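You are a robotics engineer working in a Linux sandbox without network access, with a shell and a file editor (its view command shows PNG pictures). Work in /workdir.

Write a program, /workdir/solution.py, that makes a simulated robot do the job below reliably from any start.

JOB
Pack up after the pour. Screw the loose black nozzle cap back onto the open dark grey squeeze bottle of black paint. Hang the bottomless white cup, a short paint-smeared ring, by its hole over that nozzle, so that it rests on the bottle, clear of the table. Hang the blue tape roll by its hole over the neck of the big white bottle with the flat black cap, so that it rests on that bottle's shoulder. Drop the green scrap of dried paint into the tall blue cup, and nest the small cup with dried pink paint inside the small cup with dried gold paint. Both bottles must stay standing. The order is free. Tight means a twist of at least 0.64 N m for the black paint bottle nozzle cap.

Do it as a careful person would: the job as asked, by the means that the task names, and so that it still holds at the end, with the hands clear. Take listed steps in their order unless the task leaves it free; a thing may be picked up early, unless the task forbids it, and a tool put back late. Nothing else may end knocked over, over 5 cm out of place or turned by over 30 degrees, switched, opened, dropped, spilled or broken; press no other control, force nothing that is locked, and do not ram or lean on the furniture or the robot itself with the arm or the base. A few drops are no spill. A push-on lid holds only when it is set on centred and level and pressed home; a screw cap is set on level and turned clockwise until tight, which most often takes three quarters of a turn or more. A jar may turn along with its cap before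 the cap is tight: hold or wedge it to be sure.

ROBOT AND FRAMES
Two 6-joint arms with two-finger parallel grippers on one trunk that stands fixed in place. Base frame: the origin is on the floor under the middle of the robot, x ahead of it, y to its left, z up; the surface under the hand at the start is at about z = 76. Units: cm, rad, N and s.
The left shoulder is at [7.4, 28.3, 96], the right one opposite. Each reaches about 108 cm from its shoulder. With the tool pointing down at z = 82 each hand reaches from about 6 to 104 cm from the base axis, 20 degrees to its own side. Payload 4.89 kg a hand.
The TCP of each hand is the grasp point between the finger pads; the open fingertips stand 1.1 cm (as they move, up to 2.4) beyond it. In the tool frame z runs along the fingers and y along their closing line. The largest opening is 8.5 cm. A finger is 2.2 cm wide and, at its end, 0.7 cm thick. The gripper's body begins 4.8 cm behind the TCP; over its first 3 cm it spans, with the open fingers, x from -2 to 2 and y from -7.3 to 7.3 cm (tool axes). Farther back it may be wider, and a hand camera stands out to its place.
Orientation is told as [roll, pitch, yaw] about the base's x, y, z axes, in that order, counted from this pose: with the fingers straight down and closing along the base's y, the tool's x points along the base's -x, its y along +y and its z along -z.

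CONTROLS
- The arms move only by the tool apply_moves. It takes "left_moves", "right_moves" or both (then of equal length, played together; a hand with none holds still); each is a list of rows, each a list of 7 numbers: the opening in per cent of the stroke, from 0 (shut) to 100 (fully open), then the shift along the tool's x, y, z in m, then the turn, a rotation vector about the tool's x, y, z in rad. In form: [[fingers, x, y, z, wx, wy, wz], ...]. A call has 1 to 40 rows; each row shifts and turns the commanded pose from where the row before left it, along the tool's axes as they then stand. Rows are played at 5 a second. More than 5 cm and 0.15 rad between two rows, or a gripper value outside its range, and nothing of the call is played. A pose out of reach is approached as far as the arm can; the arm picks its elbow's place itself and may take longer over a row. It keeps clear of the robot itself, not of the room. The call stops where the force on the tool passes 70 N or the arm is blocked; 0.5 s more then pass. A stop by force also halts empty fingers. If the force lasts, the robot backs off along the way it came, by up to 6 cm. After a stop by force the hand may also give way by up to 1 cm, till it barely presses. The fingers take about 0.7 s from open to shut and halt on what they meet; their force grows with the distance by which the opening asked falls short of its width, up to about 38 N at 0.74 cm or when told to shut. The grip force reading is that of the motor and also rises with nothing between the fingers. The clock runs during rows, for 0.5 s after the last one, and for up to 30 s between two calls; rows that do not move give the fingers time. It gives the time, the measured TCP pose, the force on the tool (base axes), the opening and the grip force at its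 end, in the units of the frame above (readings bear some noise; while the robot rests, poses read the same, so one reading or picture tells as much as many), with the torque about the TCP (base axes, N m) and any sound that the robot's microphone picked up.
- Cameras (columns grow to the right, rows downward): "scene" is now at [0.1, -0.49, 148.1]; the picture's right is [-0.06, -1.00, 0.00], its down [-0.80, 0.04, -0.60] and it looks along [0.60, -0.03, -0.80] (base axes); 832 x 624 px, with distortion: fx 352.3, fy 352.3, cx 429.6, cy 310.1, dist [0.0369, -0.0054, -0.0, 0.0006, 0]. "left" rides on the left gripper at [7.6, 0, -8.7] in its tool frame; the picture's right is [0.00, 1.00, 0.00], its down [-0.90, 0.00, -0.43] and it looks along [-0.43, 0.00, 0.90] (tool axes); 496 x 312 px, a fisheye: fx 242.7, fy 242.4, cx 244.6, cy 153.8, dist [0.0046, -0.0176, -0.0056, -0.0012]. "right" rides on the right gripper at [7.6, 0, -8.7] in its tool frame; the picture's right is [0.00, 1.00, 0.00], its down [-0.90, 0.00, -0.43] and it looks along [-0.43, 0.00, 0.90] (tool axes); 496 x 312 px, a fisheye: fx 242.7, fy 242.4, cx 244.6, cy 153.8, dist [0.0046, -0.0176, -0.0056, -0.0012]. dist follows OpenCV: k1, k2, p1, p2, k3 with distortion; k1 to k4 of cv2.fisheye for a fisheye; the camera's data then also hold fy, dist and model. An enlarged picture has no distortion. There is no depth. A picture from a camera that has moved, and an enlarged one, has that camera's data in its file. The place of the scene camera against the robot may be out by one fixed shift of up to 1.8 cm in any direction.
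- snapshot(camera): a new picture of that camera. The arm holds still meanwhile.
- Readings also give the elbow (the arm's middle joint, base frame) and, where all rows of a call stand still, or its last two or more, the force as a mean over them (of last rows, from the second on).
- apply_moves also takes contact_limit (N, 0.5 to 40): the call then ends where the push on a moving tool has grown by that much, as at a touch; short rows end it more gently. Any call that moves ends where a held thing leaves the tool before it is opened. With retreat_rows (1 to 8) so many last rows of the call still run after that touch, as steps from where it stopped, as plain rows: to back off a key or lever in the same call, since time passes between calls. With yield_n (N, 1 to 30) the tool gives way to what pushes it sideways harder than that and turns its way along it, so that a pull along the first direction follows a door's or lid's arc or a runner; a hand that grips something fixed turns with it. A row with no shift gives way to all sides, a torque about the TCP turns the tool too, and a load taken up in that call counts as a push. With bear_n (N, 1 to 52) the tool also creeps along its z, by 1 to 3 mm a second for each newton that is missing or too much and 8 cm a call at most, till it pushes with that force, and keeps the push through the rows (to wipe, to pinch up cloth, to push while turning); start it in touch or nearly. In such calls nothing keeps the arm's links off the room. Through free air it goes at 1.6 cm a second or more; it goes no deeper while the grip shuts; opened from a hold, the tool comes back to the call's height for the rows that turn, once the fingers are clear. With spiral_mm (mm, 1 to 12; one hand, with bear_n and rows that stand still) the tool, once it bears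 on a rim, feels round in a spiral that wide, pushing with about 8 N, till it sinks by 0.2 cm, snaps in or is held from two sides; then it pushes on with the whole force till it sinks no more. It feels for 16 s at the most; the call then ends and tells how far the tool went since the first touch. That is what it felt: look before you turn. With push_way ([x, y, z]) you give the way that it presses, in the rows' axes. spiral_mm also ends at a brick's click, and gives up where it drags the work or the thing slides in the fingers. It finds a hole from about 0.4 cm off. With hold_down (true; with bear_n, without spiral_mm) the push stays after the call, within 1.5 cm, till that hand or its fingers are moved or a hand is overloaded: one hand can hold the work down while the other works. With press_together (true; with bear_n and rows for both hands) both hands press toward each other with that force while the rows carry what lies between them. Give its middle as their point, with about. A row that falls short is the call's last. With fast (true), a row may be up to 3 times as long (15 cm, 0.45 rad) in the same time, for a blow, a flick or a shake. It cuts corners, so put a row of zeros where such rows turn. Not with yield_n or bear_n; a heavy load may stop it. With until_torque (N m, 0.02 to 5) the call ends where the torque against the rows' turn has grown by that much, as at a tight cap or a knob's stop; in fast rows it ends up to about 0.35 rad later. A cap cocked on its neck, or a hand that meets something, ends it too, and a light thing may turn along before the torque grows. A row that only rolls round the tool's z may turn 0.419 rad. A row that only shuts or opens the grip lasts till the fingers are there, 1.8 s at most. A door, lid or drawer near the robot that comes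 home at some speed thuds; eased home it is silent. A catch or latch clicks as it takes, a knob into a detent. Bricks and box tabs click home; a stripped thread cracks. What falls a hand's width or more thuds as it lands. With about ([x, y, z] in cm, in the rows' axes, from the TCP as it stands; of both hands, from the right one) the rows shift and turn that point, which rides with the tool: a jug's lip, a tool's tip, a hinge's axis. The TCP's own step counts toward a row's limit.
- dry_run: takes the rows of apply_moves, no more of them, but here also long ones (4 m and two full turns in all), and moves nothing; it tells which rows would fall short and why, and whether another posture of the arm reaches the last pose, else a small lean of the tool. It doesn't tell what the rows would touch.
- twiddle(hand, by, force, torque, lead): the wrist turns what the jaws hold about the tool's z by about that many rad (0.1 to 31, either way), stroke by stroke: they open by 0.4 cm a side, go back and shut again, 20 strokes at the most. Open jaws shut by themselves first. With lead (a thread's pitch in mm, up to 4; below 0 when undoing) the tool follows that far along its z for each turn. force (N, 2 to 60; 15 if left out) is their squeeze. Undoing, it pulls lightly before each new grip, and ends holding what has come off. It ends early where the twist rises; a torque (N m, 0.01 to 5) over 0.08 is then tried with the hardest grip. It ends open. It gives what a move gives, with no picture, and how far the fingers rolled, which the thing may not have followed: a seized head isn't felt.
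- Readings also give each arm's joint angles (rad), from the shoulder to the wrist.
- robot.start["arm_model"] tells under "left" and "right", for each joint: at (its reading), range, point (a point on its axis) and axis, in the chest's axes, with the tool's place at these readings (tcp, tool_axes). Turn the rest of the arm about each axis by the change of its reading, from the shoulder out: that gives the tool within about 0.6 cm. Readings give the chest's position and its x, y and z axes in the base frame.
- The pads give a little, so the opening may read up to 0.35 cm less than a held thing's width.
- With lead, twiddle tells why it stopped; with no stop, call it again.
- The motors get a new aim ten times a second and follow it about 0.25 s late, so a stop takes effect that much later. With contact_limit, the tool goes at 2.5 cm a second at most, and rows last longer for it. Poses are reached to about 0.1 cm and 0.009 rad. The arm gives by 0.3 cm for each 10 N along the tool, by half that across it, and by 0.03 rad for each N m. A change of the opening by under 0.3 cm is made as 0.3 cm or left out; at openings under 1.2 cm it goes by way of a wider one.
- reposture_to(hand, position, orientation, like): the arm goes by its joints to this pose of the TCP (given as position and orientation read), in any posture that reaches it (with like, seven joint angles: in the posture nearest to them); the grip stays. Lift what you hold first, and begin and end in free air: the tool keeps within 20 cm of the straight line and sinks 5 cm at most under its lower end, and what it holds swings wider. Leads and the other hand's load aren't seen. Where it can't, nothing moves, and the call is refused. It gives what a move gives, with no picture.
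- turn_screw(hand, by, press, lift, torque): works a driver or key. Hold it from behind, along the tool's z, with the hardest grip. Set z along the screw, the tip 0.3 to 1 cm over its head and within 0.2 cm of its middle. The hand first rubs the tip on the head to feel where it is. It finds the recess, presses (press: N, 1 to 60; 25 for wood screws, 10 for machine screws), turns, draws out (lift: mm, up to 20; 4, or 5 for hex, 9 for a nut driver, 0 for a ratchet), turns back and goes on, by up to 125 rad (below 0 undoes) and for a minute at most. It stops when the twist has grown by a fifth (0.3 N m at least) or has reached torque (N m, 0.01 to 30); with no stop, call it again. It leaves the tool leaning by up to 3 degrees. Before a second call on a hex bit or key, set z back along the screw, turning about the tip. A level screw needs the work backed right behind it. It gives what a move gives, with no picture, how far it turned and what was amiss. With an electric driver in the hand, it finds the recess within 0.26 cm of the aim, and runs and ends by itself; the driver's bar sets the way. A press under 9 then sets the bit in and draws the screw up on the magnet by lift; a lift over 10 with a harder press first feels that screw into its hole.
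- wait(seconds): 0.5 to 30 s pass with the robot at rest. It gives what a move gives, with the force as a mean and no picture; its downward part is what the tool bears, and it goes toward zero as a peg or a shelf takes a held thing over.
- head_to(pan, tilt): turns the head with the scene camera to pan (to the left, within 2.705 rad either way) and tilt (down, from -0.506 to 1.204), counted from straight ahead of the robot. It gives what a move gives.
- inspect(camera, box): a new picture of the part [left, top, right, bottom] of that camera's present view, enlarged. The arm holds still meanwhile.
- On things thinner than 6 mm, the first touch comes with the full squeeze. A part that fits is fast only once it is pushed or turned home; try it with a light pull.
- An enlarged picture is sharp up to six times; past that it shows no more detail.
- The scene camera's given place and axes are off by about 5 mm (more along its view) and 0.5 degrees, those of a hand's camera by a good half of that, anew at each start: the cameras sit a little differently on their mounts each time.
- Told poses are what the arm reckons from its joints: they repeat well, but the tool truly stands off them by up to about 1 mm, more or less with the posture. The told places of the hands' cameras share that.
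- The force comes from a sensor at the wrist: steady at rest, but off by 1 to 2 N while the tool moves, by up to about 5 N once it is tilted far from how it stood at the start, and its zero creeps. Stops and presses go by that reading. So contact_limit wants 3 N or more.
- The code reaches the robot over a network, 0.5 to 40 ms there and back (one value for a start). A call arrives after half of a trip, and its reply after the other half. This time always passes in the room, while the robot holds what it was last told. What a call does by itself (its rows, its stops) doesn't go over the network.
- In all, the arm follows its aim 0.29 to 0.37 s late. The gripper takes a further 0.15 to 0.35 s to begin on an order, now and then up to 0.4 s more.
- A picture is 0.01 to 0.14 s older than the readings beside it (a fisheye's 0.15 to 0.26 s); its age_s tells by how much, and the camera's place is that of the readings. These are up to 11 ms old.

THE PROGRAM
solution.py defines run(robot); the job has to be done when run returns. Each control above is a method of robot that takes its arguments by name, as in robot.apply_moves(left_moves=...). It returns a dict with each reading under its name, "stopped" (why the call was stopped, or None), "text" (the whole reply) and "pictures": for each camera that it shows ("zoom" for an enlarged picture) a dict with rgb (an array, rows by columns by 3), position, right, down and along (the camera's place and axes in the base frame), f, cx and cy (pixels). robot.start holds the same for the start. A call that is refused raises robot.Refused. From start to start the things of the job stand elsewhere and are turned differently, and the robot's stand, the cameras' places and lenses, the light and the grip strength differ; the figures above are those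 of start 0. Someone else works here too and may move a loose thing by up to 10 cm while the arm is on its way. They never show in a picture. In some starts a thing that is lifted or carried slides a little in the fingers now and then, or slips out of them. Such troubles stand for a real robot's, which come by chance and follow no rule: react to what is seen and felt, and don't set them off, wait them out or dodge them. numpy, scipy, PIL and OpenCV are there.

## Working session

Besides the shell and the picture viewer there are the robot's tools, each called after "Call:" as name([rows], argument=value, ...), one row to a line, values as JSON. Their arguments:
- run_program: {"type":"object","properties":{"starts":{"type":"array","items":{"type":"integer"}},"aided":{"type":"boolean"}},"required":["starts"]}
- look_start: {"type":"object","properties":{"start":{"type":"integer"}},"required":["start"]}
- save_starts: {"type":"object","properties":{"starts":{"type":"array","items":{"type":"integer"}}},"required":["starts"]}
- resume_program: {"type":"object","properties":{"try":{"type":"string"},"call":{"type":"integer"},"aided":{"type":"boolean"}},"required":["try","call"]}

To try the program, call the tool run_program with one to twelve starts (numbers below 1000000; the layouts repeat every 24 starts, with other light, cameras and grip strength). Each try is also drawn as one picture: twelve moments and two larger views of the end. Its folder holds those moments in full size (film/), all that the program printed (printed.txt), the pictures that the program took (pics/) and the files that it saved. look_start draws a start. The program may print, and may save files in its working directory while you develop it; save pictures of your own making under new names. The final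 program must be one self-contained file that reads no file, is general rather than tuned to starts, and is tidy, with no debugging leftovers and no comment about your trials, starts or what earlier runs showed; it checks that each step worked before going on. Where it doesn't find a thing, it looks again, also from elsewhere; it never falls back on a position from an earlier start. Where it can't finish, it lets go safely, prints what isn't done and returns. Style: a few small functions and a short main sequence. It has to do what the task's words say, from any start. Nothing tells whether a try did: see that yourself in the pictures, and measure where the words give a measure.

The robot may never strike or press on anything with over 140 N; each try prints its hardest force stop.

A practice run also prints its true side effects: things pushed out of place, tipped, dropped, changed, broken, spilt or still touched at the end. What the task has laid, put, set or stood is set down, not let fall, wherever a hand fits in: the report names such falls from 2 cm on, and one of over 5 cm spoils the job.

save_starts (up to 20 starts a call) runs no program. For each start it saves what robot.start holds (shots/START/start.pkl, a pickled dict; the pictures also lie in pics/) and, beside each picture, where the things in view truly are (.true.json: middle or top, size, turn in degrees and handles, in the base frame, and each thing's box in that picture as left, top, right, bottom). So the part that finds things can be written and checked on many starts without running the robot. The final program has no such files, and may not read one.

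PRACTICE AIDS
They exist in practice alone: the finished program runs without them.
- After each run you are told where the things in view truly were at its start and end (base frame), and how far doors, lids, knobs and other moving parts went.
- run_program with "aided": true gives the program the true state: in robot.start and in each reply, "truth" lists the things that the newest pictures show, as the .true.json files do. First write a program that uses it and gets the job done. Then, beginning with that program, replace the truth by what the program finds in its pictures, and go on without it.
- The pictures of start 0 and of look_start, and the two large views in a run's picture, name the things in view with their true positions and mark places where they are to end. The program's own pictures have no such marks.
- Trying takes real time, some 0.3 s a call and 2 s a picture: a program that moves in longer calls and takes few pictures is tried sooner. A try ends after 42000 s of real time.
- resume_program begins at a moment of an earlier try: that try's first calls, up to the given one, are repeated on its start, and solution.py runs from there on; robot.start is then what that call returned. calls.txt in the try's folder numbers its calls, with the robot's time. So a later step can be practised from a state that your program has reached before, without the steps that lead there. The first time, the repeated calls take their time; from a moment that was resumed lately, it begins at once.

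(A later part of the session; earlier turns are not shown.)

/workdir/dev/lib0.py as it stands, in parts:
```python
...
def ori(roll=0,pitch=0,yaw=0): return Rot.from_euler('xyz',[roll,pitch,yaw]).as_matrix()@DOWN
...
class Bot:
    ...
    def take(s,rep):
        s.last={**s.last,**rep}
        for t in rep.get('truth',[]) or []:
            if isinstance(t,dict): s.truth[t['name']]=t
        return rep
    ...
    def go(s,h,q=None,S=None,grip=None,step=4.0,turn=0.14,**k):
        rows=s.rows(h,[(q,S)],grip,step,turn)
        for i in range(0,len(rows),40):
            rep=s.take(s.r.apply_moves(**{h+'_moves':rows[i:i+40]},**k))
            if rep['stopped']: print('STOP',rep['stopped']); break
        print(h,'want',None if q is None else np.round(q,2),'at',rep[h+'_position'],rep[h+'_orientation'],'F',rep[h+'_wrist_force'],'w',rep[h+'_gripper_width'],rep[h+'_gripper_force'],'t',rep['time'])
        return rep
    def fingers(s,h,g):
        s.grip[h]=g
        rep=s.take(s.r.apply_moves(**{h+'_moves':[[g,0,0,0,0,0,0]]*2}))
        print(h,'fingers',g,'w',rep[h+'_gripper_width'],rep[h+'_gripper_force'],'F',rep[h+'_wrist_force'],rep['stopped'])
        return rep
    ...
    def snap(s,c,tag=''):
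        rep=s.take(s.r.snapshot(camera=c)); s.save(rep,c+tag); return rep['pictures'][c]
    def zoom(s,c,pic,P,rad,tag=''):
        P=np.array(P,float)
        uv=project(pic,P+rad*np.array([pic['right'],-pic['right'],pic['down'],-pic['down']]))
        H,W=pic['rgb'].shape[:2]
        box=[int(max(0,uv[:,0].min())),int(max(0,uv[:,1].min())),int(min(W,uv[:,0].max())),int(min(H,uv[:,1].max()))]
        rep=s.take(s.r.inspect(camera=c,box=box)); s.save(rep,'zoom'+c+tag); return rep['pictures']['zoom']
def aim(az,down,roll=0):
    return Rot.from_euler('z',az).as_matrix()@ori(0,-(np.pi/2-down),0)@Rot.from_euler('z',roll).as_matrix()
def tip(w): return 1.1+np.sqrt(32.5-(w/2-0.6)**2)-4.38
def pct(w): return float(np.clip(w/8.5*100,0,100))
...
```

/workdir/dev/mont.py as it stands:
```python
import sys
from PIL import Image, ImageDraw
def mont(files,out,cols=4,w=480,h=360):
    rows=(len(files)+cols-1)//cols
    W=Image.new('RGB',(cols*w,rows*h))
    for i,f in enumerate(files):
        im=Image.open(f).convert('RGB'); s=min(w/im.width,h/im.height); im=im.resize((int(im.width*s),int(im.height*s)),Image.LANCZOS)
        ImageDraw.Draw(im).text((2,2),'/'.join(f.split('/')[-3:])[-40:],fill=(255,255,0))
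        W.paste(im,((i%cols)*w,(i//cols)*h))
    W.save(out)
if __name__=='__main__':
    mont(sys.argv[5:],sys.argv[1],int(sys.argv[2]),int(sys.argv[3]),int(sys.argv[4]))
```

Call:
run_program(starts=[0], aided=true)

```text
start 0: the program ran to its end; ended at 104 s after 89 calls; force stops 1, the hardest at 114 N; side effects: none; picture: runs/007_start0/film.png
truly, at the start (base frame, cm): black paint bottle middle [40.0, 10.0, 86.4], turned -90.0 degrees; bottomless plastic cup middle [85.0, 10.0, 86.8], turned -90.0 degrees; masking tape middle [35.0, -27.0, 77.2], turned -90.0 degrees; bottle of titanium white acrylic middle [42.0, -10.0, 88.4], turned -90.0 degrees; dried paint skin middle [28.9, 21.9, 76.6], turned 0.0 degrees; blue rinsing cup middle [42.0, 25.0, 81.5], turned -90.0 degrees; used cup with dried pink paint middle [29.0, 2.0, 79.0], turned -90.0 degrees; used cup with dried gold paint middle [29.0, -12.0, 79.0], turned -90.0 degrees; titanium white acrylic cap middle [42.0, -10.0, 100.3], turned -90.0 degrees; black paint bottle nozzle cap middle [39.0, 38.0, 78.3], turned -90.0 degrees
truly, at the end (base frame, cm): black paint bottle middle [40.0, 10.0, 86.4], turned -90.0 degrees; bottomless plastic cup middle [40.0, 10.0, 95.7], turned -90.0 degrees; masking tape middle [42.0, -10.0, 97.9], turned -90.0 degrees; bottle of titanium white acrylic middle [42.0, -10.0, 88.4], turned -90.0 degrees; dried paint skin middle [28.7, 21.8, 76.6], turned -10.0 degrees; blue rinsing cup middle [42.1, 25.0, 81.5], turned -91.0 degrees; used cup with dried pink paint middle [36.4, -3.1, 79.0], turned -89.0 degrees; used cup with dried gold paint middle [29.0, -12.0, 79.0], turned -90.0 degrees; titanium white acrylic cap middle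 [42.0, -10.0, 100.3], turned -90.0 degrees; black paint bottle nozzle cap middle [39.0, 38.0, 78.3], turned -90.0 degrees; white mixing cup middle [60.0, -56.0, 80.8], turned -90.0 degrees
truly, parts that move: paint spinner turns from 0 (shut) to 360 (open) degrees: -0 at the start, -0 to -0 on the way, -0 at the end
  10.   87.65] at [85.07, 10.02, 87.75] [0.003, -0.52, -0.231] F [-0.4, -0.5, 0.3] w 8.53 0.1 t 81.3
left fingers 82.35294117647058 w 7.03 0.1 F [-0.5, -0.6, 0.4] None
left fingers 77.6470588235294 w 6.64 0.1 F [-0.2, -0.4, 0.4] None
left fingers 74.11764705882354 w 6.32 0.1 F [-0.4, -0.4, 0.4] None
left fingers 70.58823529411765 w 6.05 0.2 F [-0.6, -0.5, 1.0] None
left fingers 67.05882352941177 w 5.75 2.0 F [-0.6, -0.3, 1.6] None
   TRUTH {'name': 'bottomless plastic cup', 'centre': [85.1, 10.0, 86.8], 'size': [6.7, 6.7, 3.9], 'yaw': -90.0, 'tilt': 0, 'foot_top_z': [84.9, 88.8]}
left want [85. 10. 95.] at [84.93, 10.02, 94.9] [0.003, -0.52, -0.231] F [-0.6, -0.6, 0.3] w 5.75 1.7 t 89.0
   TRUTH {'name': 'bottomless plastic cup', 'centre': [85.0, 10.0, 94.0], 'size': [6.7, 6.7, 3.9], 'yaw': -90.0, 'tilt': 0, 'foot_top_z': [92.0, 95.9]}
left want [ 65.52  14.52 106.  ] at [65.56, 14.54, 105.9] [0.0, -0.524, -0.229] F [-0.3, -0.6, 0.0] w 5.75 2.3 t 90.9
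left want [ 40.  10. 106.] at [39.98, 10.0, 106.12] [0.002, -0.522, -0.228] F [-0.2, -0.4, 0.4] w 5.75 2.0 t 93.2
   TRUTH {'name': 'bottomless plastic cup', 'centre': [40.0, 10.0, 105.2], 'size': [6.7, 6.7, 3.9], 'yaw': -90.0, 'tilt': 0, 'foot_top_z': [103.2, 107.1]}
left want [ 40.  10. 100.] at [40.04, 9.92, 100.0] [0.002, -0.522, -0.228] F [-0.4, -0.4, 0.4] w 5.75 2.0 t 94.3
STOP stopped in row 19 (left hand): the force on the tool changed by as much as was asked; the commanded pose now lies on the row's line, as far along as the tool got
left want [40. 10. 95.] at [40.01, 9.97, 96.84] [0.002, -0.52, -0.23] F [-0.2, -0.8, 0.2] w 6.01 10.0 t 98.7
   TRUTH {'name': 'bottomless plastic cup', 'centre': [40.0, 10.0, 96.0], 'size': [6.7, 6.7, 3.9], 'yaw': -90.0, 'tilt': 0, 'foot_top_z': [94.1, 98.0]}
   TRUTH {'name': 'black paint bottle', 'centre': [40.0, 10.0, 86.4], 'size': [7.5, 7.5, 20.8], 'yaw': -90.0, 'tilt': 0, 'foot_top_z': [76.0, 96.8]}
left fingers 100 w 8.53 0.1 F [-0.2, -0.7, 0.4] None
left want [ 40.  10. 110.] at [39.95, 10.05, 110.04] [0.0, -0.524, -0.23] F [-0.2, -0.4, 0.2] w 8.53 0.1 t 101.7
   TRUTH {'name': 'bottomless plastic cup', 'centre': [40.0, 10.0, 95.7], 'size': [6.7, 6.7, 3.9], 'yaw': -90.0, 'tilt': 0, 'foot_top_z': [93.8, 97.7]}
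   TRUTH {'name': 'black paint bottle', 'centre': [40.0, 10.0, 86.4], 'size': [7.5, 7.5, 20.8], 'yaw': -90.0, 'tilt': 0, 'foot_top_z': [76.0, 96.8]}
left want [ 45  45 115] at [44.98, 44.98, 114.99] [0.0, -0.002, 0.0] F [-0.3, -0.4, 0.4] w 8.53 0.0 t 104.3
```

```bash
cd /workdir; cut -c1-420 runs/007_start0/printed.txt | head -72; python3 dev/mont.py /tmp/m.png 5 400 260 $(ls runs/007_start0/pics/*.png | grep -v 000_)
```

```text
left hand would fall short: row 1 (row 1: the arm would meet the robot's body; short by 5.1 cm and 0.0 rad; another posture of the arm reaches the last pose)
{'stopped': None, 'text': "left hand would fall short: row 1 (row 1: the arm would meet the robot's body; short by 5.1 cm and 0.0 rad; another posture of the arm reaches the last pose)", 'left hand would fall short': "row 1 (row 1: the arm would meet the robot's body; short by 5.1 cm and 0.0 rad; another posture of the arm reaches the last pose)", 'truth': [{'name': 'black paint bottle', 'centre': [40.0, 10.0, 86.4],
{'stopped': None, 'text': 'every row is in reach', 'every row is in reach': '', 'truth': [{'name': 'black paint bottle', 'centre': [40.0, 10.0, 86.4], 'size': [7.5, 7.5, 20.8], 'yaw': -90.0, 'tilt': 0, 'foot_top_z': [76.0, 96.8]}, {'name': 'bottomless plastic cup', 'centre': [85.0, 10.0, 86.8], 'size': [6.7, 6.7, 3.9], 'yaw': -90.0, 'tilt': 0, 'foot_top_z': [84.9, 88.8]}, {'name': 'masking tape', 'centre': [35.0, -27
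left want [ 28.9  21.9 110. ] at [28.84, 21.9, 110.02] [0.0, -0.002, 0.0] F [-0.1, -0.5, 0.3] w 5.52 0.1 t 2.2
left want [28.9 21.9 86. ] at [28.84, 21.89, 86.12] [0.0, 0.002, 0.0] F [0.2, -0.6, 0.2] w 5.52 0.0 t 4.3
left want [28.9 21.9 79. ] at [28.9, 21.93, 78.99] [0.0, 0.002, 0.0] F [0.2, -0.2, 0.7] w 5.52 0.1 t 5.4
STOP stopped in row 7 (left hand): the force on the tool changed by as much as was asked; the commanded pose now lies on the row's line, as far along as the tool got
left want [28.9 21.9 77. ] at [28.96, 21.87, 78.0] [0.0, 0.0, 0.0] F [-0.4, -0.7, 2.0] w 5.52 0.1 t 7.5
tip 1.9999147720394133
left want [28.9  21.9  78.56] at [28.83, 21.9, 78.58] [-0.001, 0.0, 0.0] F [0.0, -0.6, 0.1] w 5.52 0.0 t 8.3
left fingers 35.294117647058826 w 3.04 0.0 F [0.0, -0.3, 0.0] None
left fingers 29.411764705882355 w 2.56 0.4 F [-0.1, -1.0, 3.4] None
left fingers 23.52941176470588 w 1.99 0.9 F [-1.8, -0.3, 4.3] stopped in row 1 (left hand): the force on the tool passed its limit at 114 N (the readings are from after the stop); the commanded pose is now the measured one
left fingers 17.647058823529413 w 1.51 3.5 F [-1.3, 0.0, 7.4] None
left fingers 11.76470588235294 w 0.88 0.1 F [-0.9, 0.5, 9.9] None
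STOP stopped in row 3 (left hand): the held thing left the tool; the commanded pose is now the measured one
left want [28.9 21.9 94. ] at [28.87, 21.93, 88.27] [-0.005, -0.007, 0.0] F [0.0, -0.6, 0.1] w 0.92 0.1 t 17.1
   TRUTH {'name': 'dried paint skin', 'centre': [28.7, 21.8, 76.6], 'size': [5.0, 3.1, 1.3], 'yaw': -10.0, 'tilt': 0, 'foot_top_z': [76.0, 77.3]}
left want [42. 25. 94.] at [41.99, 25.02, 93.96] [-0.005, -0.003, -0.002] F [0.5, -0.5, -0.1] w 0.88 0.1 t 18.6
STOP stopped in row 25 (left hand): the force on the tool changed by as much as was asked; the commanded pose now lies on the row's line, as far along as the tool got
left want [42. 25. 84.] at [42.05, 24.98, 84.24] [-0.004, -0.007, 0.0] F [-0.1, -0.3, 0.8] w 0.88 0.1 t 24.5
left fingers 35.294117647058826 w 1.05 0.0 F [-0.3, -0.1, 3.1] None
left want [ 42.  25. 100.] at [41.95, 24.98, 99.91] [-0.005, -0.007, 0.0] F [0.0, -0.2, 0.3] w 2.96 0.1 t 32.0
   TRUTH {'name': 'dried paint skin', 'centre': [28.7, 21.8, 76.6], 'size': [5.0, 3.1, 1.3], 'yaw': -10.0, 'tilt': 0, 'foot_top_z': [76.0, 77.3]}
   TRUTH {'name': 'blue rinsing cup', 'centre': [42.1, 25.0, 81.5], 'size': [8.9, 8.7, 11.0], 'yaw': -91.0, 'tilt': 0, 'foot_top_z': [76.0, 87.0]}
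left want [ 42.  25. 112.] at [42.02, 24.96, 111.96] [-0.005, -0.007, 0.0] F [-0.1, -0.5, 0.3] w 2.96 0.1 t 33.5
right want [ 29.   2. 112.] at [28.9, 2.04, 111.99] [-0.002, -0.002, 0.0] F [0.1, -0.2, -0.1] w 8.53 0.0 t 35.6
right want [29.  2. 92.] at [29.03, 1.98, 92.02] [0.0, 0.0, 0.002] F [-0.1, -0.3, 0.1] w 8.53 0.1 t 37.3
right want [29.    2.   82.97] at [28.98, 2.01, 82.98] [0.0, 0.0, 0.002] F [0.1, -0.2, 0.1] w 8.53 0.0 t 38.7
right fingers 77.6470588235294 w 6.59 0.0 F [-0.1, -0.2, 0.1] None
right fingers 72.94117647058825 w 6.19 0.2 F [0.1, 0.0, 0.1] None
right fingers 69.41176470588236 w 5.92 0.0 F [-0.4, -0.5, 0.1] None
right fingers 65.88235294117646 w 5.61 0.1 F [-0.4, -0.4, 0.0] None
right want [29.  2. 92.] at [28.97, 2.05, 91.93] [0.0, -0.002, 0.002] F [0.0, -0.1, -0.3] w 5.65 0.1 t 46.6
   TRUTH {'name': 'used cup with dried pink paint', 'centre': [36.4, -3.1, 79.0], 'size': [6.3, 6.1, 6.1], 'yaw': -89.0, 'tilt': 0, 'foot_top_z': [76.0, 82.1]}
right want [ 29. -12.  92.] at [28.95, -11.97, 92.04] [0.004, -0.002, 0.002] F [0.7, -0.1, -0.6] w 5.61 0.0 t 48.1
right want [ 29. -12.  87.] at [29.03, -12.04, 86.98] [-0.002, 0.0, 0.002] F [0.1, -0.4, 0.4] w 5.61 0.0 t 49.2
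STOP stopped in row 17 (right hand): the force on the tool changed by as much as was asked; the commanded pose now lies on the row's line, as far along as the tool got
right want [ 29. -12.  82.] at [29.03, -12.03, 83.99] [0.0, 0.0, 0.002] F [0.4, -0.2, 0.3] w 5.65 0.0 t 53.2
   TRUTH {'name': 'used cup with dried pink paint', 'centre': [36.4, -3.1, 79.0], 'size': [6.3, 6.1, 6.1], 'yaw': -89.0, 'tilt': 0, 'foot_top_z': [76.0, 82.1]}
   TRUTH {'name': 'used cup with dried gold paint', 'centre': [29.0, -12.0, 79.0], 'size': [6.3, 6.1, 6.1], 'yaw': -90.0, 'tilt': 0, 'foot_top_z': [76.0, 82.0]}
right fingers 88.23529411764706 w 7.52 0.1 F [-0.5, -0.7, -0.1] None
right want [ 29. -12.  92.] at [28.98, -12.04, 92.1] [0.0, -0.002, 0.002] F [0.4, -0.3, -0.3] w 7.52 0.1 t 56.1
   TRUTH {'name': 'used cup with dried pink paint', 'centre': [36.4, -3.1, 79.0], 'size': [6.3, 6.1, 6.1], 'yaw': -89.0, 'tilt': 0, 'foot_top_z': [76.0, 82.1]}
   TRUTH {'name': 'used cup with dried gold paint', 'centre': [29.0, -12.0, 79.0], 'size': [6.3, 6.1, 6.1], 'yaw': -90.0, 'tilt': 0, 'foot_top_z': [76.0, 82.1]}
right want [ 35.  -31.7  92. ] at [34.92, -31.71, 91.87] [0.003, 0.0, 0.001] F [0.0, -0.4, -0.2] w 4.51 0.1 t 58.0
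right want [ 35.   -31.7   79.61] at [34.95, -31.74, 79.65] [-0.002, 0.002, -0.006] F [-0.2, -0.9, 0.0] w 4.51 0.1 t 59.8
right fingers 0 w 1.95 38.0 F [-0.2, -0.2, 0.2] None
right want [ 35.  -31.7 108. ] at [35.01, -31.75, 107.97] [-0.002, 0.002, -0.007] F [-0.1, -0.4, -1.2] w 1.95 38.0 t 63.8
   TRUTH {'name': 'masking tape', 'centre': [35.0, -27.1, 105.6], 'size': [11.2, 11.2, 2.5], 'yaw': -89.0, 'tilt': 0, 'foot_top_z': [104.3, 106.8]}
right want [ 42.  -14.7 108. ] at [41.95, -14.65, 108.02] [-0.002, 0.002, -0.007] F [-0.2, -0.8, -0.9] w 1.95 37.8 t 65.5
right want [ 42.  -14.7 103. ] at [42.03, -14.73, 102.98] [-0.002, 0.002, -0.007] F [0.3, -0.2, -0.7] w 1.95 38.1 t 66.7
STOP stopped in row 16 (right hand): the force on the tool changed by as much as was asked; the commanded pose now lies on the row's line, as far along as the tool got
right want [ 42.  -14.7  99. ] at [42.01, -14.65, 100.39] [-0.002, 0.002, -0.007] F [0.0, 0.6, -0.8] w 1.95 38.3 t 70.3
   TRUTH {'name': 'masking tape', 'centre': [42.0, -10.1, 98.0], 'size': [11.2, 11.2, 2.5], 'yaw': -89.0, 'tilt': 0, 'foot_top_z': [96.7, 99.3]}
   TRUTH {'name': 'bottle of titanium white acrylic', 'centre': [42.0, -10.0, 88.4], 'size': [8.0, 8.0, 24.8], 'yaw': -90.0, 'tilt': 0, 'foot_top_z': [76.0, 100.8]}
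right fingers 29.411764705882355 w 2.48 0.1 F [0.1, 0.3, 0.1] None
   TRUTH {'name': 'masking tape', 'centre': [42.0, -10.0, 97.9], 'size': [11.2, 11.2, 2.5], 'yaw': -90.0, 'tilt': 0, 'foot_top_z': [96.6, 99.1]}
   TRUTH {'name': 'bottle of titanium white acrylic', 'centre': [42.0, -10.0, 88.4], 'size': [8.0, 8.0, 24.8], 'yaw': -90.0, 'tilt': 0, 'foot_top_z': [76.0, 100.8]}
right want [ 42.  -14.7 112. ] at [42.02, -14.76, 112.0] [-0.002, 0.0, -0.007] F [-0.1, -0.4, -0.4] w 2.48 0.1 t 73.2
   TRUTH {'name': 'masking tape', 'centre': [42.0, -10.0, 97.9], 'size': [11.2, 11.2, 2.5], 'yaw': -90.0, 'tilt': 0, 'foot_top_z': [96.6, 99.1]}
   TRUTH {'name': 'bottle of titanium white acrylic', 'centre': [42.0, -10.0, 88.4], 'size': [8.0, 8.0, 24.8], 'yaw': -90.0, 'tilt': 0, 'foot_top_z': [76.0, 100.8]}
right want [ 45 -40 115] at [45.08, -39.99, 114.94] [0.0, 0.002, -0.007] F [-0.1, -0.4, -0.3] w 2.48 0.1 t 75.4
left want [ 65.52  14.52 108.  ] at [65.51, 14.49, 108.01] [0.003, -0.517, -0.231] F [-0.4, -0.5, 0.5] w 8.53 0.0 t 77.5
left want [85. 10. 96.] at [85.07, 10.0, 96.07] [0.003, -0.517, -0.231] F [0.1, -0.3, 0.7] w 8.53 0.1 t 79.4
left want [85.   10.   87.65] at [85.07, 10.02, 87.75] [0.003, -0.52, -0.231] F [-0.4, -0.5, 0.3] w 8.53 0.1 t 81.3
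left fingers 82.35294117647058 w 7.03 0.1 F [-0.5, -0.6, 0.4] None
left fingers 77.6470588235294 w 6.64 0.1 F [-0.2, -0.4, 0.4] None
left fingers 74.11764705882354 w 6.32 0.1 F [-0.4, -0.4, 0.4] None
left fingers 70.58823529411765 w 6.05 0.2 F [-0.6, -0.5, 1.0] None
left fingers 67.05882352941177 w 5.75 2.0 F [-0.6, -0.3, 1.6] None
   TRUTH {'name': 'bottomless plastic cup', 'centre': [85.1, 10.0, 86.8], 'size': [6.7, 6.7, 3.9], 'yaw': -90.0, 'tilt': 0, 'foot_top_z': [84.9, 88.8]}
```

View /tmp/m.png

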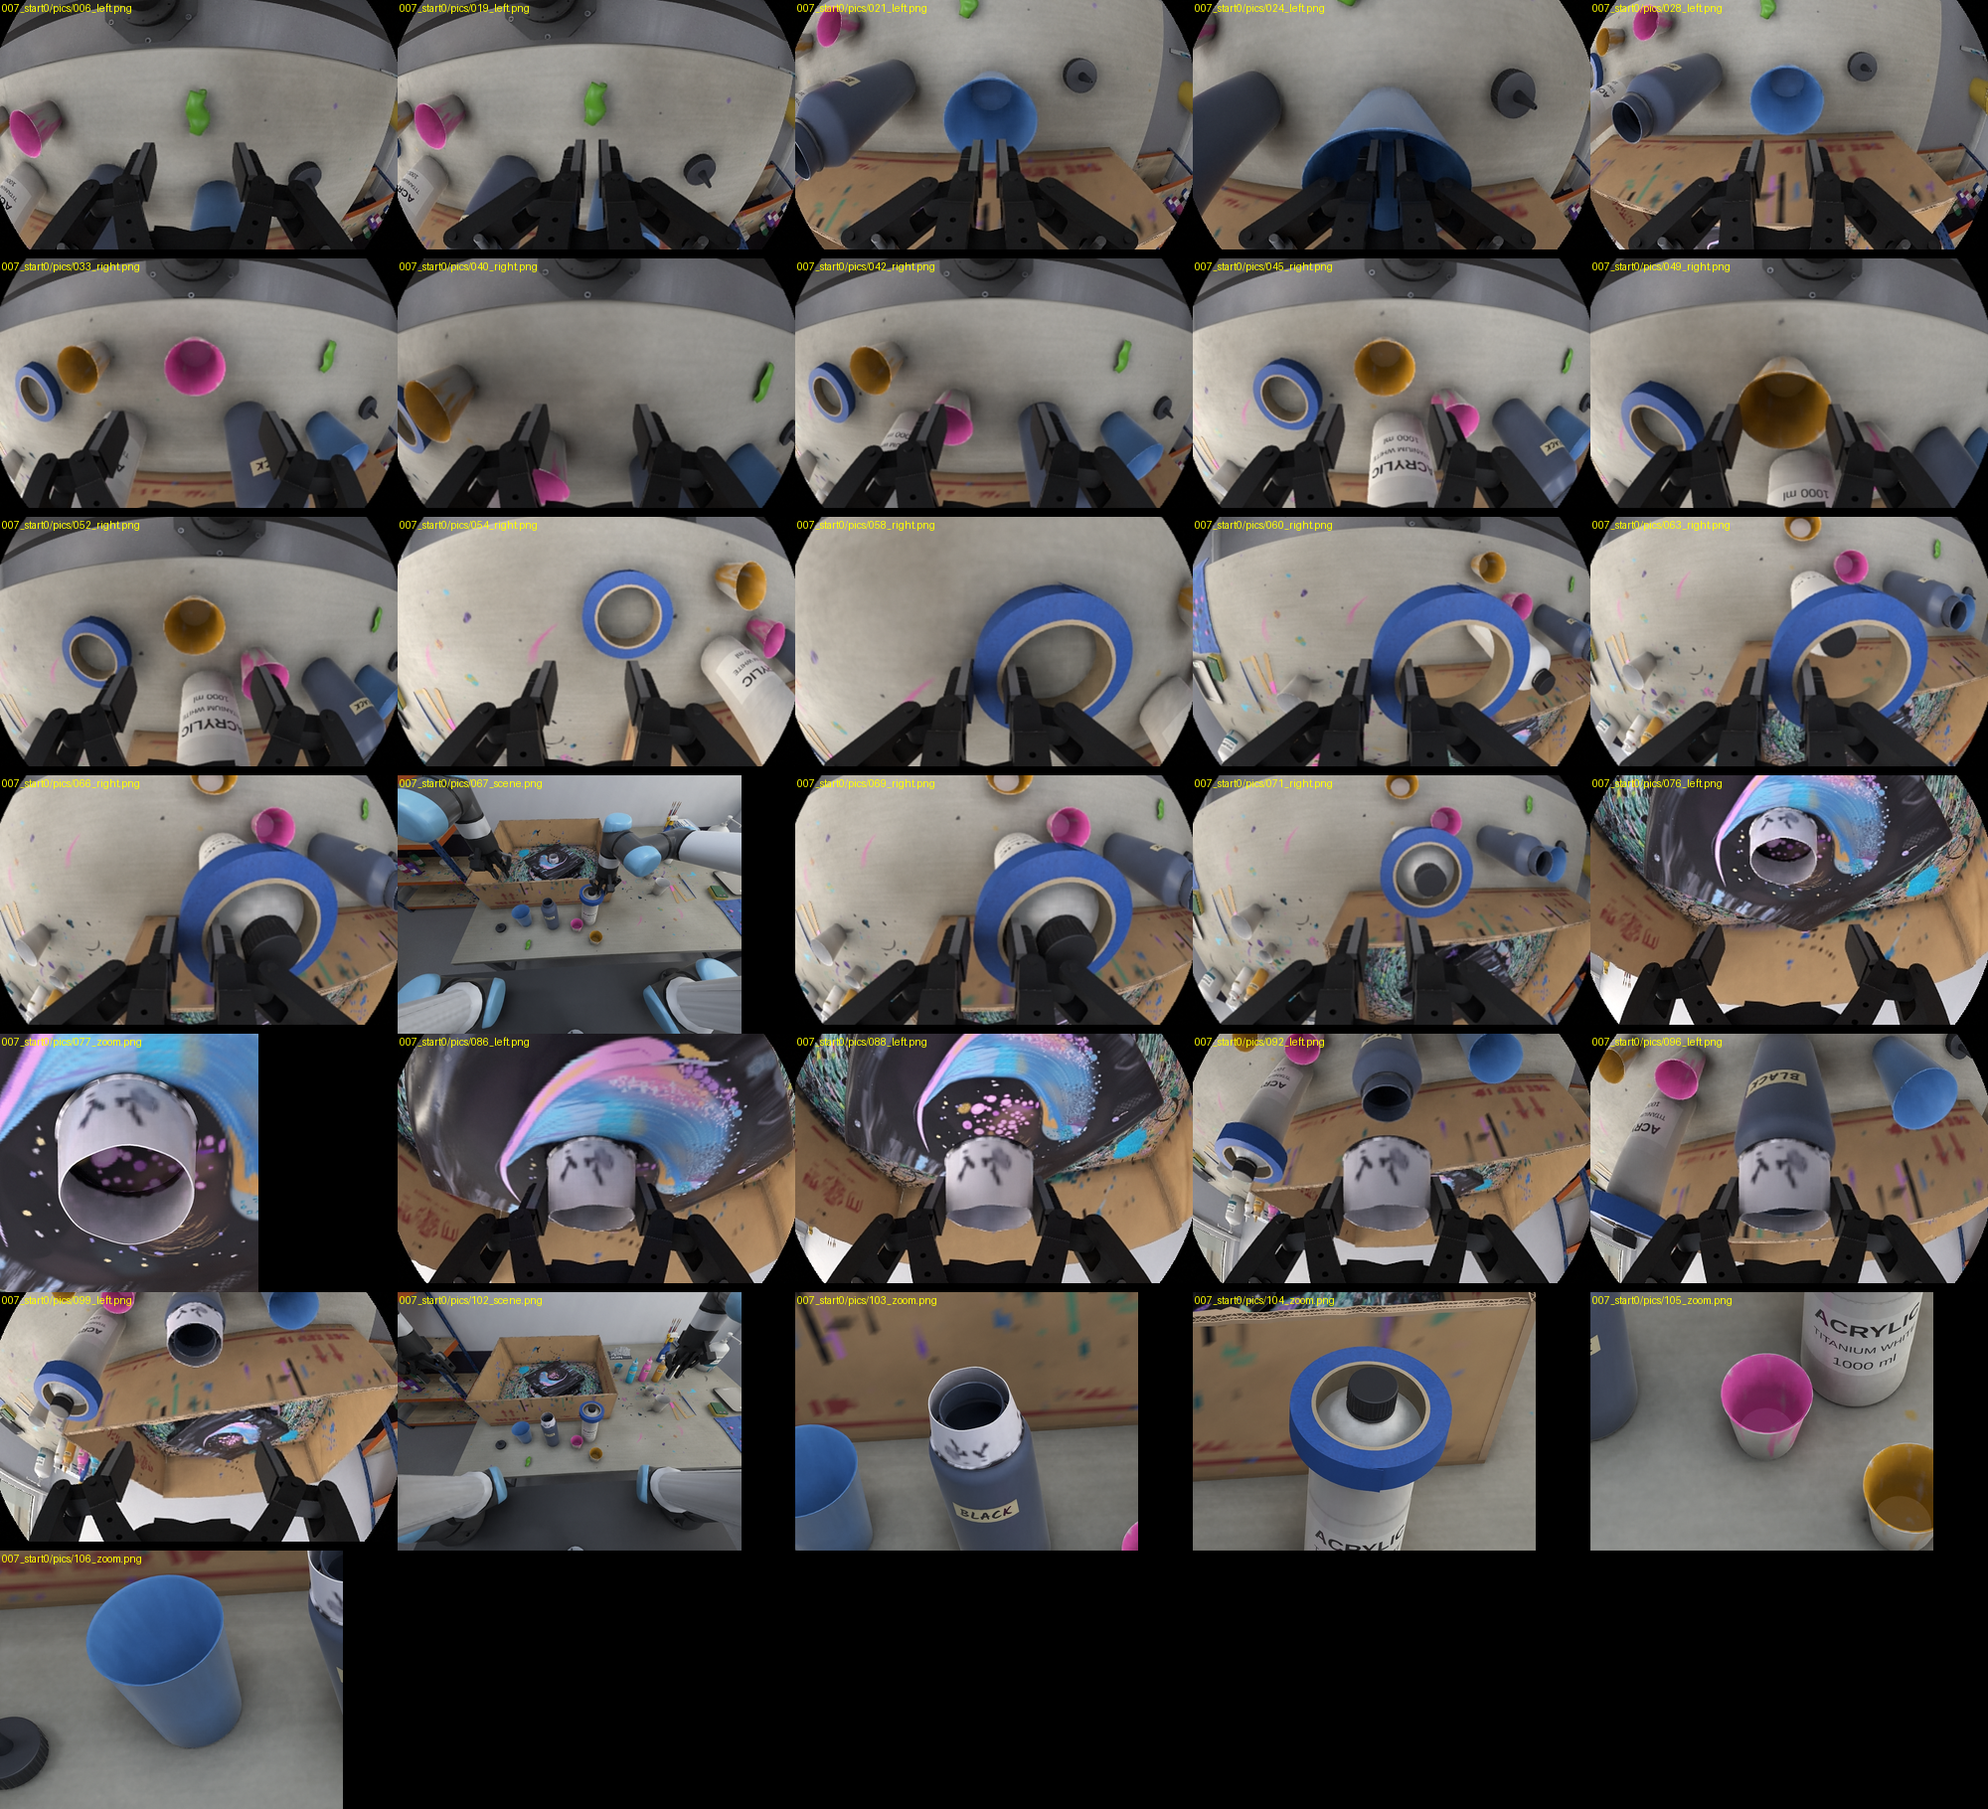

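```bash
cd /workdir; cat >> dev/lib0.py <<'E'
N={'blk':'black paint bottle','ring':'bottomless plastic cup','tape':'masking tape','wht':'bottle of titanium white acrylic','skin':'dried paint skin','blue':'blue rinsing cup','pink':'used cup with dried pink paint','gold':'used cup with dried gold paint','cap':'black paint bottle nozzle cap'}
E
cat dev/lib0.py > solution.py; cat >> solution.py <<'E'
def run(robot):
    b=Bot(robot)
    def T(k): return np.array(b.truth[N[k]]['centre'][:2])
    def show(*ks):
        for k in ks: print('   TRUTH',b.truth[N[k]])
    h='left'; P=T('skin')
    b.go(h,(*P,110),ori(),grip=pct(6.5)); b.go(h,(*P,84)); pic=b.snap(h); P=T('skin'); b.zoom(h,pic,(*P,76.5),3.5)
    b.go(h,(*P,84),ori(0,0,-1.57)); pic=b.snap(h); b.zoom(h,pic,(*P,76.5),3.5)
    b.go(h,(*P,84),ori(0,0,0))
    b.go(h,(P[0]+5,P[1],80),aim(0,np.radians(70))) if 0 else None
    b.go(h,(*P,79),ori())
    b.go(h,(*P,76.05+tip(2)),grip=pct(4.0))
    for w in (3.3,3,2.7,2.4,2.1,1.8,1.5):
        rep=b.fingers(h,pct(w)); print(rep[h+'_position'],rep[h+'_torque']); pic=b.snap(h); b.zoom(h,pic,(*P,76.5),3.5); show('skin')
    b.go(h,(*P,84)); pic=b.snap(h); b.zoom(h,pic,(*P,82),3.5); show('skin')
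E
```

```text
(no output)
```

Call:
run_program(starts=[1], aided=true)

```text
start 1: the program ran to its end; ended at 26 s after 34 calls; force stops 0; side effects: paint skin is still touched; picture: runs/008_start1/film.png
truly, at the start (base frame, cm): black paint bottle middle [50.0, 15.0, 86.4], turned -90.0 degrees; bottomless plastic cup middle [95.0, 15.0, 86.8], turned -90.0 degrees; masking tape middle [45.0, -22.0, 77.2], turned -90.0 degrees; bottle of titanium white acrylic middle [52.0, -5.0, 88.4], turned -90.0 degrees; dried paint skin middle [38.9, 26.9, 76.6], turned 0.0 degrees; blue rinsing cup middle [52.0, 30.0, 81.5], turned -90.0 degrees; used cup with dried pink paint middle [39.0, 7.0, 79.0], turned -90.0 degrees; used cup with dried gold paint middle [39.0, -7.0, 79.0], turned -90.0 degrees; titanium white acrylic cap middle [52.0, -5.0, 100.3], turned -90.0 degrees; black paint bottle nozzle cap middle [49.0, 43.0, 78.3], turned -90.0 degrees
truly, at the end (base frame, cm): black paint bottle middle [50.0, 15.0, 86.4], turned -90.0 degrees; bottomless plastic cup middle [95.0, 15.0, 86.8], turned -90.0 degrees; masking tape middle [45.0, -22.0, 77.2], turned -90.0 degrees; bottle of titanium white acrylic middle [52.0, -5.0, 88.4], turned -90.0 degrees; dried paint skin middle [38.8, 26.9, 82.2], turned -5.0 degrees; blue rinsing cup middle [52.0, 30.0, 81.5], turned -90.0 degrees; used cup with dried pink paint middle [39.0, 7.0, 79.0], turned -90.0 degrees; used cup with dried gold paint middle [39.0, -7.0, 79.0], turned -90.0 degrees; black paint bottle nozzle cap middle [49.0, 43.0, 78.3], turned -90.0 degrees; titanium white acrylic cap middle [52.0, -5.0, 100.3], turned -90.0 degrees
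[0.1, 0.5, 0.4] w 6.52 0.0 t 3.8
left want [38.9 26.9 84. ] at [38.87, 26.89, 84.06] [0.005, 0.0, -1.571] F [0.2, 0.8, 0.4] w 6.52 0.1 t 7.0
left want [38.9 26.9 84. ] at [38.87, 26.89, 83.94] [0.004, 0.003, -0.004] F [-0.3, 0.4, 0.0] w 6.52 0.0 t 10.1
left want [38.9 26.9 79. ] at [38.92, 26.89, 79.01] [-0.002, 0.0, 0.007] F [-0.1, 0.5, 0.4] w 6.52 0.1 t 11.2
left want [38.9  26.9  78.46] at [38.9, 26.89, 78.4] [-0.002, 0.0, 0.007] F [0.3, 0.9, 0.2] w 4.04 0.0 t 12.8
left fingers 38.8235294117647 w 3.32 0.1 F [0.4, 0.6, 0.2] None
[38.9, 26.89, 78.4] [-0.06, 0.06, 0.01]
   TRUTH {'name': 'dried paint skin', 'centre': [38.9, 26.9, 76.6], 'size': [5.0, 3.1, 1.3], 'yaw': 0.0, 'tilt': 0, 'foot_top_z': [76.0, 77.3]}
left fingers 35.294117647058826 w 3.04 0.0 F [0.4, 0.8, 0.3] None
[38.9, 26.89, 78.41] [-0.1, 0.06, 0.01]
   TRUTH {'name': 'dried paint skin', 'centre': [38.9, 26.9, 76.6], 'size': [5.0, 3.1, 1.3], 'yaw': 0.0, 'tilt': 0, 'foot_top_z': [76.0, 77.3]}
left fingers 31.764705882352946 w 2.16 14.2 F [-1.9, 0.9, 4.5] None
[38.89, 26.88, 78.51] [-0.05, 0.07, -0.03]
   TRUTH {'name': 'dried paint skin', 'centre': [38.8, 26.8, 76.7], 'size': [5.0, 3.1, 1.3], 'yaw': -4.0, 'tilt': 0, 'foot_top_z': [76.1, 77.4]}
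left fingers 28.235294117647058 w 2.56 4.4 F [0.2, 0.9, 0.6] None
[38.87, 26.88, 78.41] [-0.1, 0.04, 0.0]
   TRUTH {'name': 'dried paint skin', 'centre': [38.8, 26.9, 76.7], 'size': [5.0, 3.1, 1.3], 'yaw': -4.0, 'tilt': 1, 'foot_top_z': [76.0, 77.3]}
left fingers 24.705882352941178 w 2.4 10.6 F [-0.1, 0.8, 0.6] None
[38.94, 26.87, 78.43] [-0.11, -0.02, 0.01]
   TRUTH {'name': 'dried paint skin', 'centre': [38.9, 26.9, 76.7], 'size': [5.0, 3.1, 1.3], 'yaw': -4.0, 'tilt': 3, 'foot_top_z': [76.0, 77.4]}
left fingers 21.176470588235293 w 2.28 15.6 F [0.0, 1.1, 0.6] None
[38.94, 26.87, 78.44] [-0.14, -0.01, 0.01]
   TRUTH {'name': 'dried paint skin', 'centre': [38.9, 26.9, 76.7], 'size': [5.0, 3.1, 1.3], 'yaw': -4.0, 'tilt': 3, 'foot_top_z': [76.0, 77.4]}
left fingers 17.647058823529413 w 2.12 23.8 F [-0.2, 0.6, 0.3] None
[38.94, 26.87, 78.44] [-0.1, -0.03, 0.01]
   TRUTH {'name': 'dried paint skin', 'centre': [38.9, 26.9, 76.7], 'size': [5.0, 3.1, 1.3], 'yaw': -5.0, 'tilt': 2, 'foot_top_z': [76.0, 77.4]}
left want [38.9 26.9 84. ] at [38.88, 26.88, 83.94] [-0.005, 0.0, 0.007] F [-0.1, 0.6, -0.4] w 2.12 24.2 t 25.7
   TRUTH {'name': 'dried paint skin', 'centre': [38.8, 26.9, 82.2], 'size': [5.0, 3.1, 1.3], 'yaw': -5.0, 'tilt': 2, 'foot_top_z': [81.5, 82.9]}
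```

```bash
cd /workdir; python3 dev/mont.py /tmp/m.png 5 380 380 $(ls runs/008_start1/pics/*zoom.png)
```

```text
(no output)
```

View /tmp/m.png

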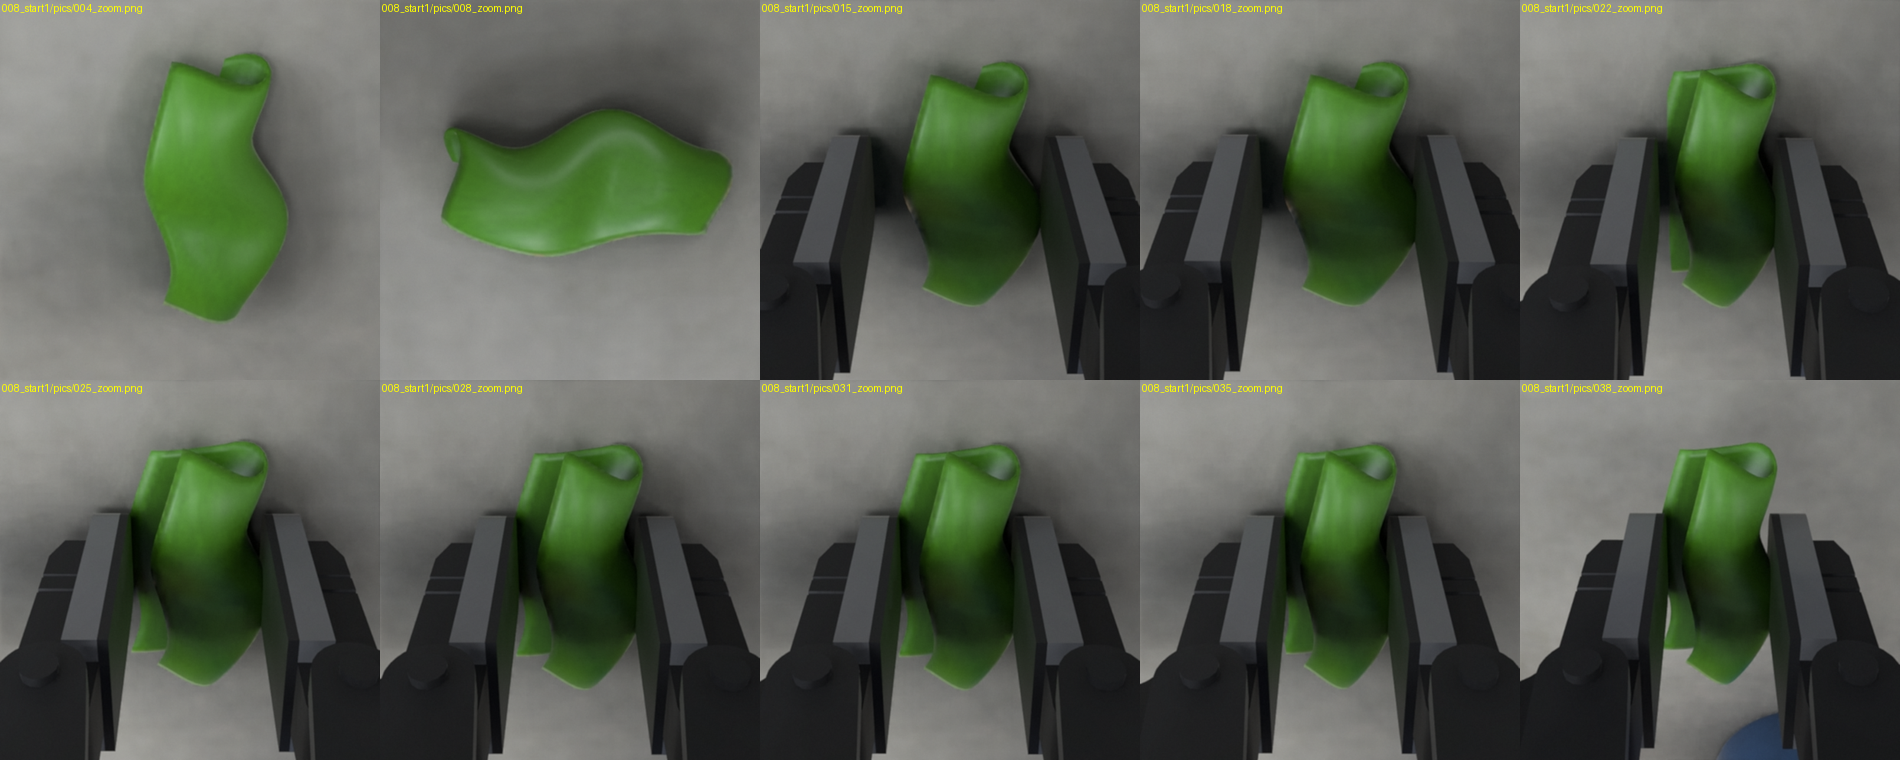

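```bash
cd /workdir; cat dev/lib0.py > solution.py; cat >> solution.py <<'E'
import io,contextlib
def run(robot):
    b=Bot(robot)
    def T(k): return np.array(b.truth[N[k]]['centre'][:2])
    h='left'; P=T('skin'); P0=P.copy()
    b.go(h,(*P,110),ori(),grip=pct(6.5)); b.go(h,(*P,84))
    for mode,gap,shut in [('along',0.15,4.2),('along',0.3,4.2),('along',0.05,4.0),('along',0.15,3.5),('along',0.45,4.2),('across',0.0,1.9),('across',0.5,1.5),('across',0.05,1.9),('across',0.35,1.5)]:
      with contextlib.redirect_stdout(io.StringIO()):
        b.take(robot.snapshot(camera=h)); t=b.truth[N['skin']]; P=T('skin'); yaw=np.radians(t['yaw'])-(np.pi/2 if mode=='along' else 0)
        w=4.8 if mode=='along' else 2.3
        b.go(h,(*P,82),ori(0,0,yaw),grip=pct(w+1.8))
        b.go(h,(*P,76+gap+tip(w)),ori(0,0,yaw),step=1)
        rep=b.fingers(h,pct(shut)); 
        r2=b.go(h,(*P,84)); pic=b.snap(h); t2=b.truth[N['skin']]
        b.go(h,(*P0,76.1+gap+tip(w)),ori(0,0,-np.pi/2 if mode=='along' else 0),contact_limit=3); b.fingers(h,pct(w+1.8)); b.go(h,(*P0,84))
      print(mode,gap,shut,'| closed',rep[h+'_gripper_width'],rep[h+'_gripper_force'],rep[h+'_wrist_force'],(rep['stopped'] or '')[:90],'| up',r2[h+'_gripper_width'],r2[h+'_gripper_force'],(r2['stopped'] or '')[:60],t2['centre'],t2['yaw'],t2['tilt'])
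E
```

```text
(no output)
```

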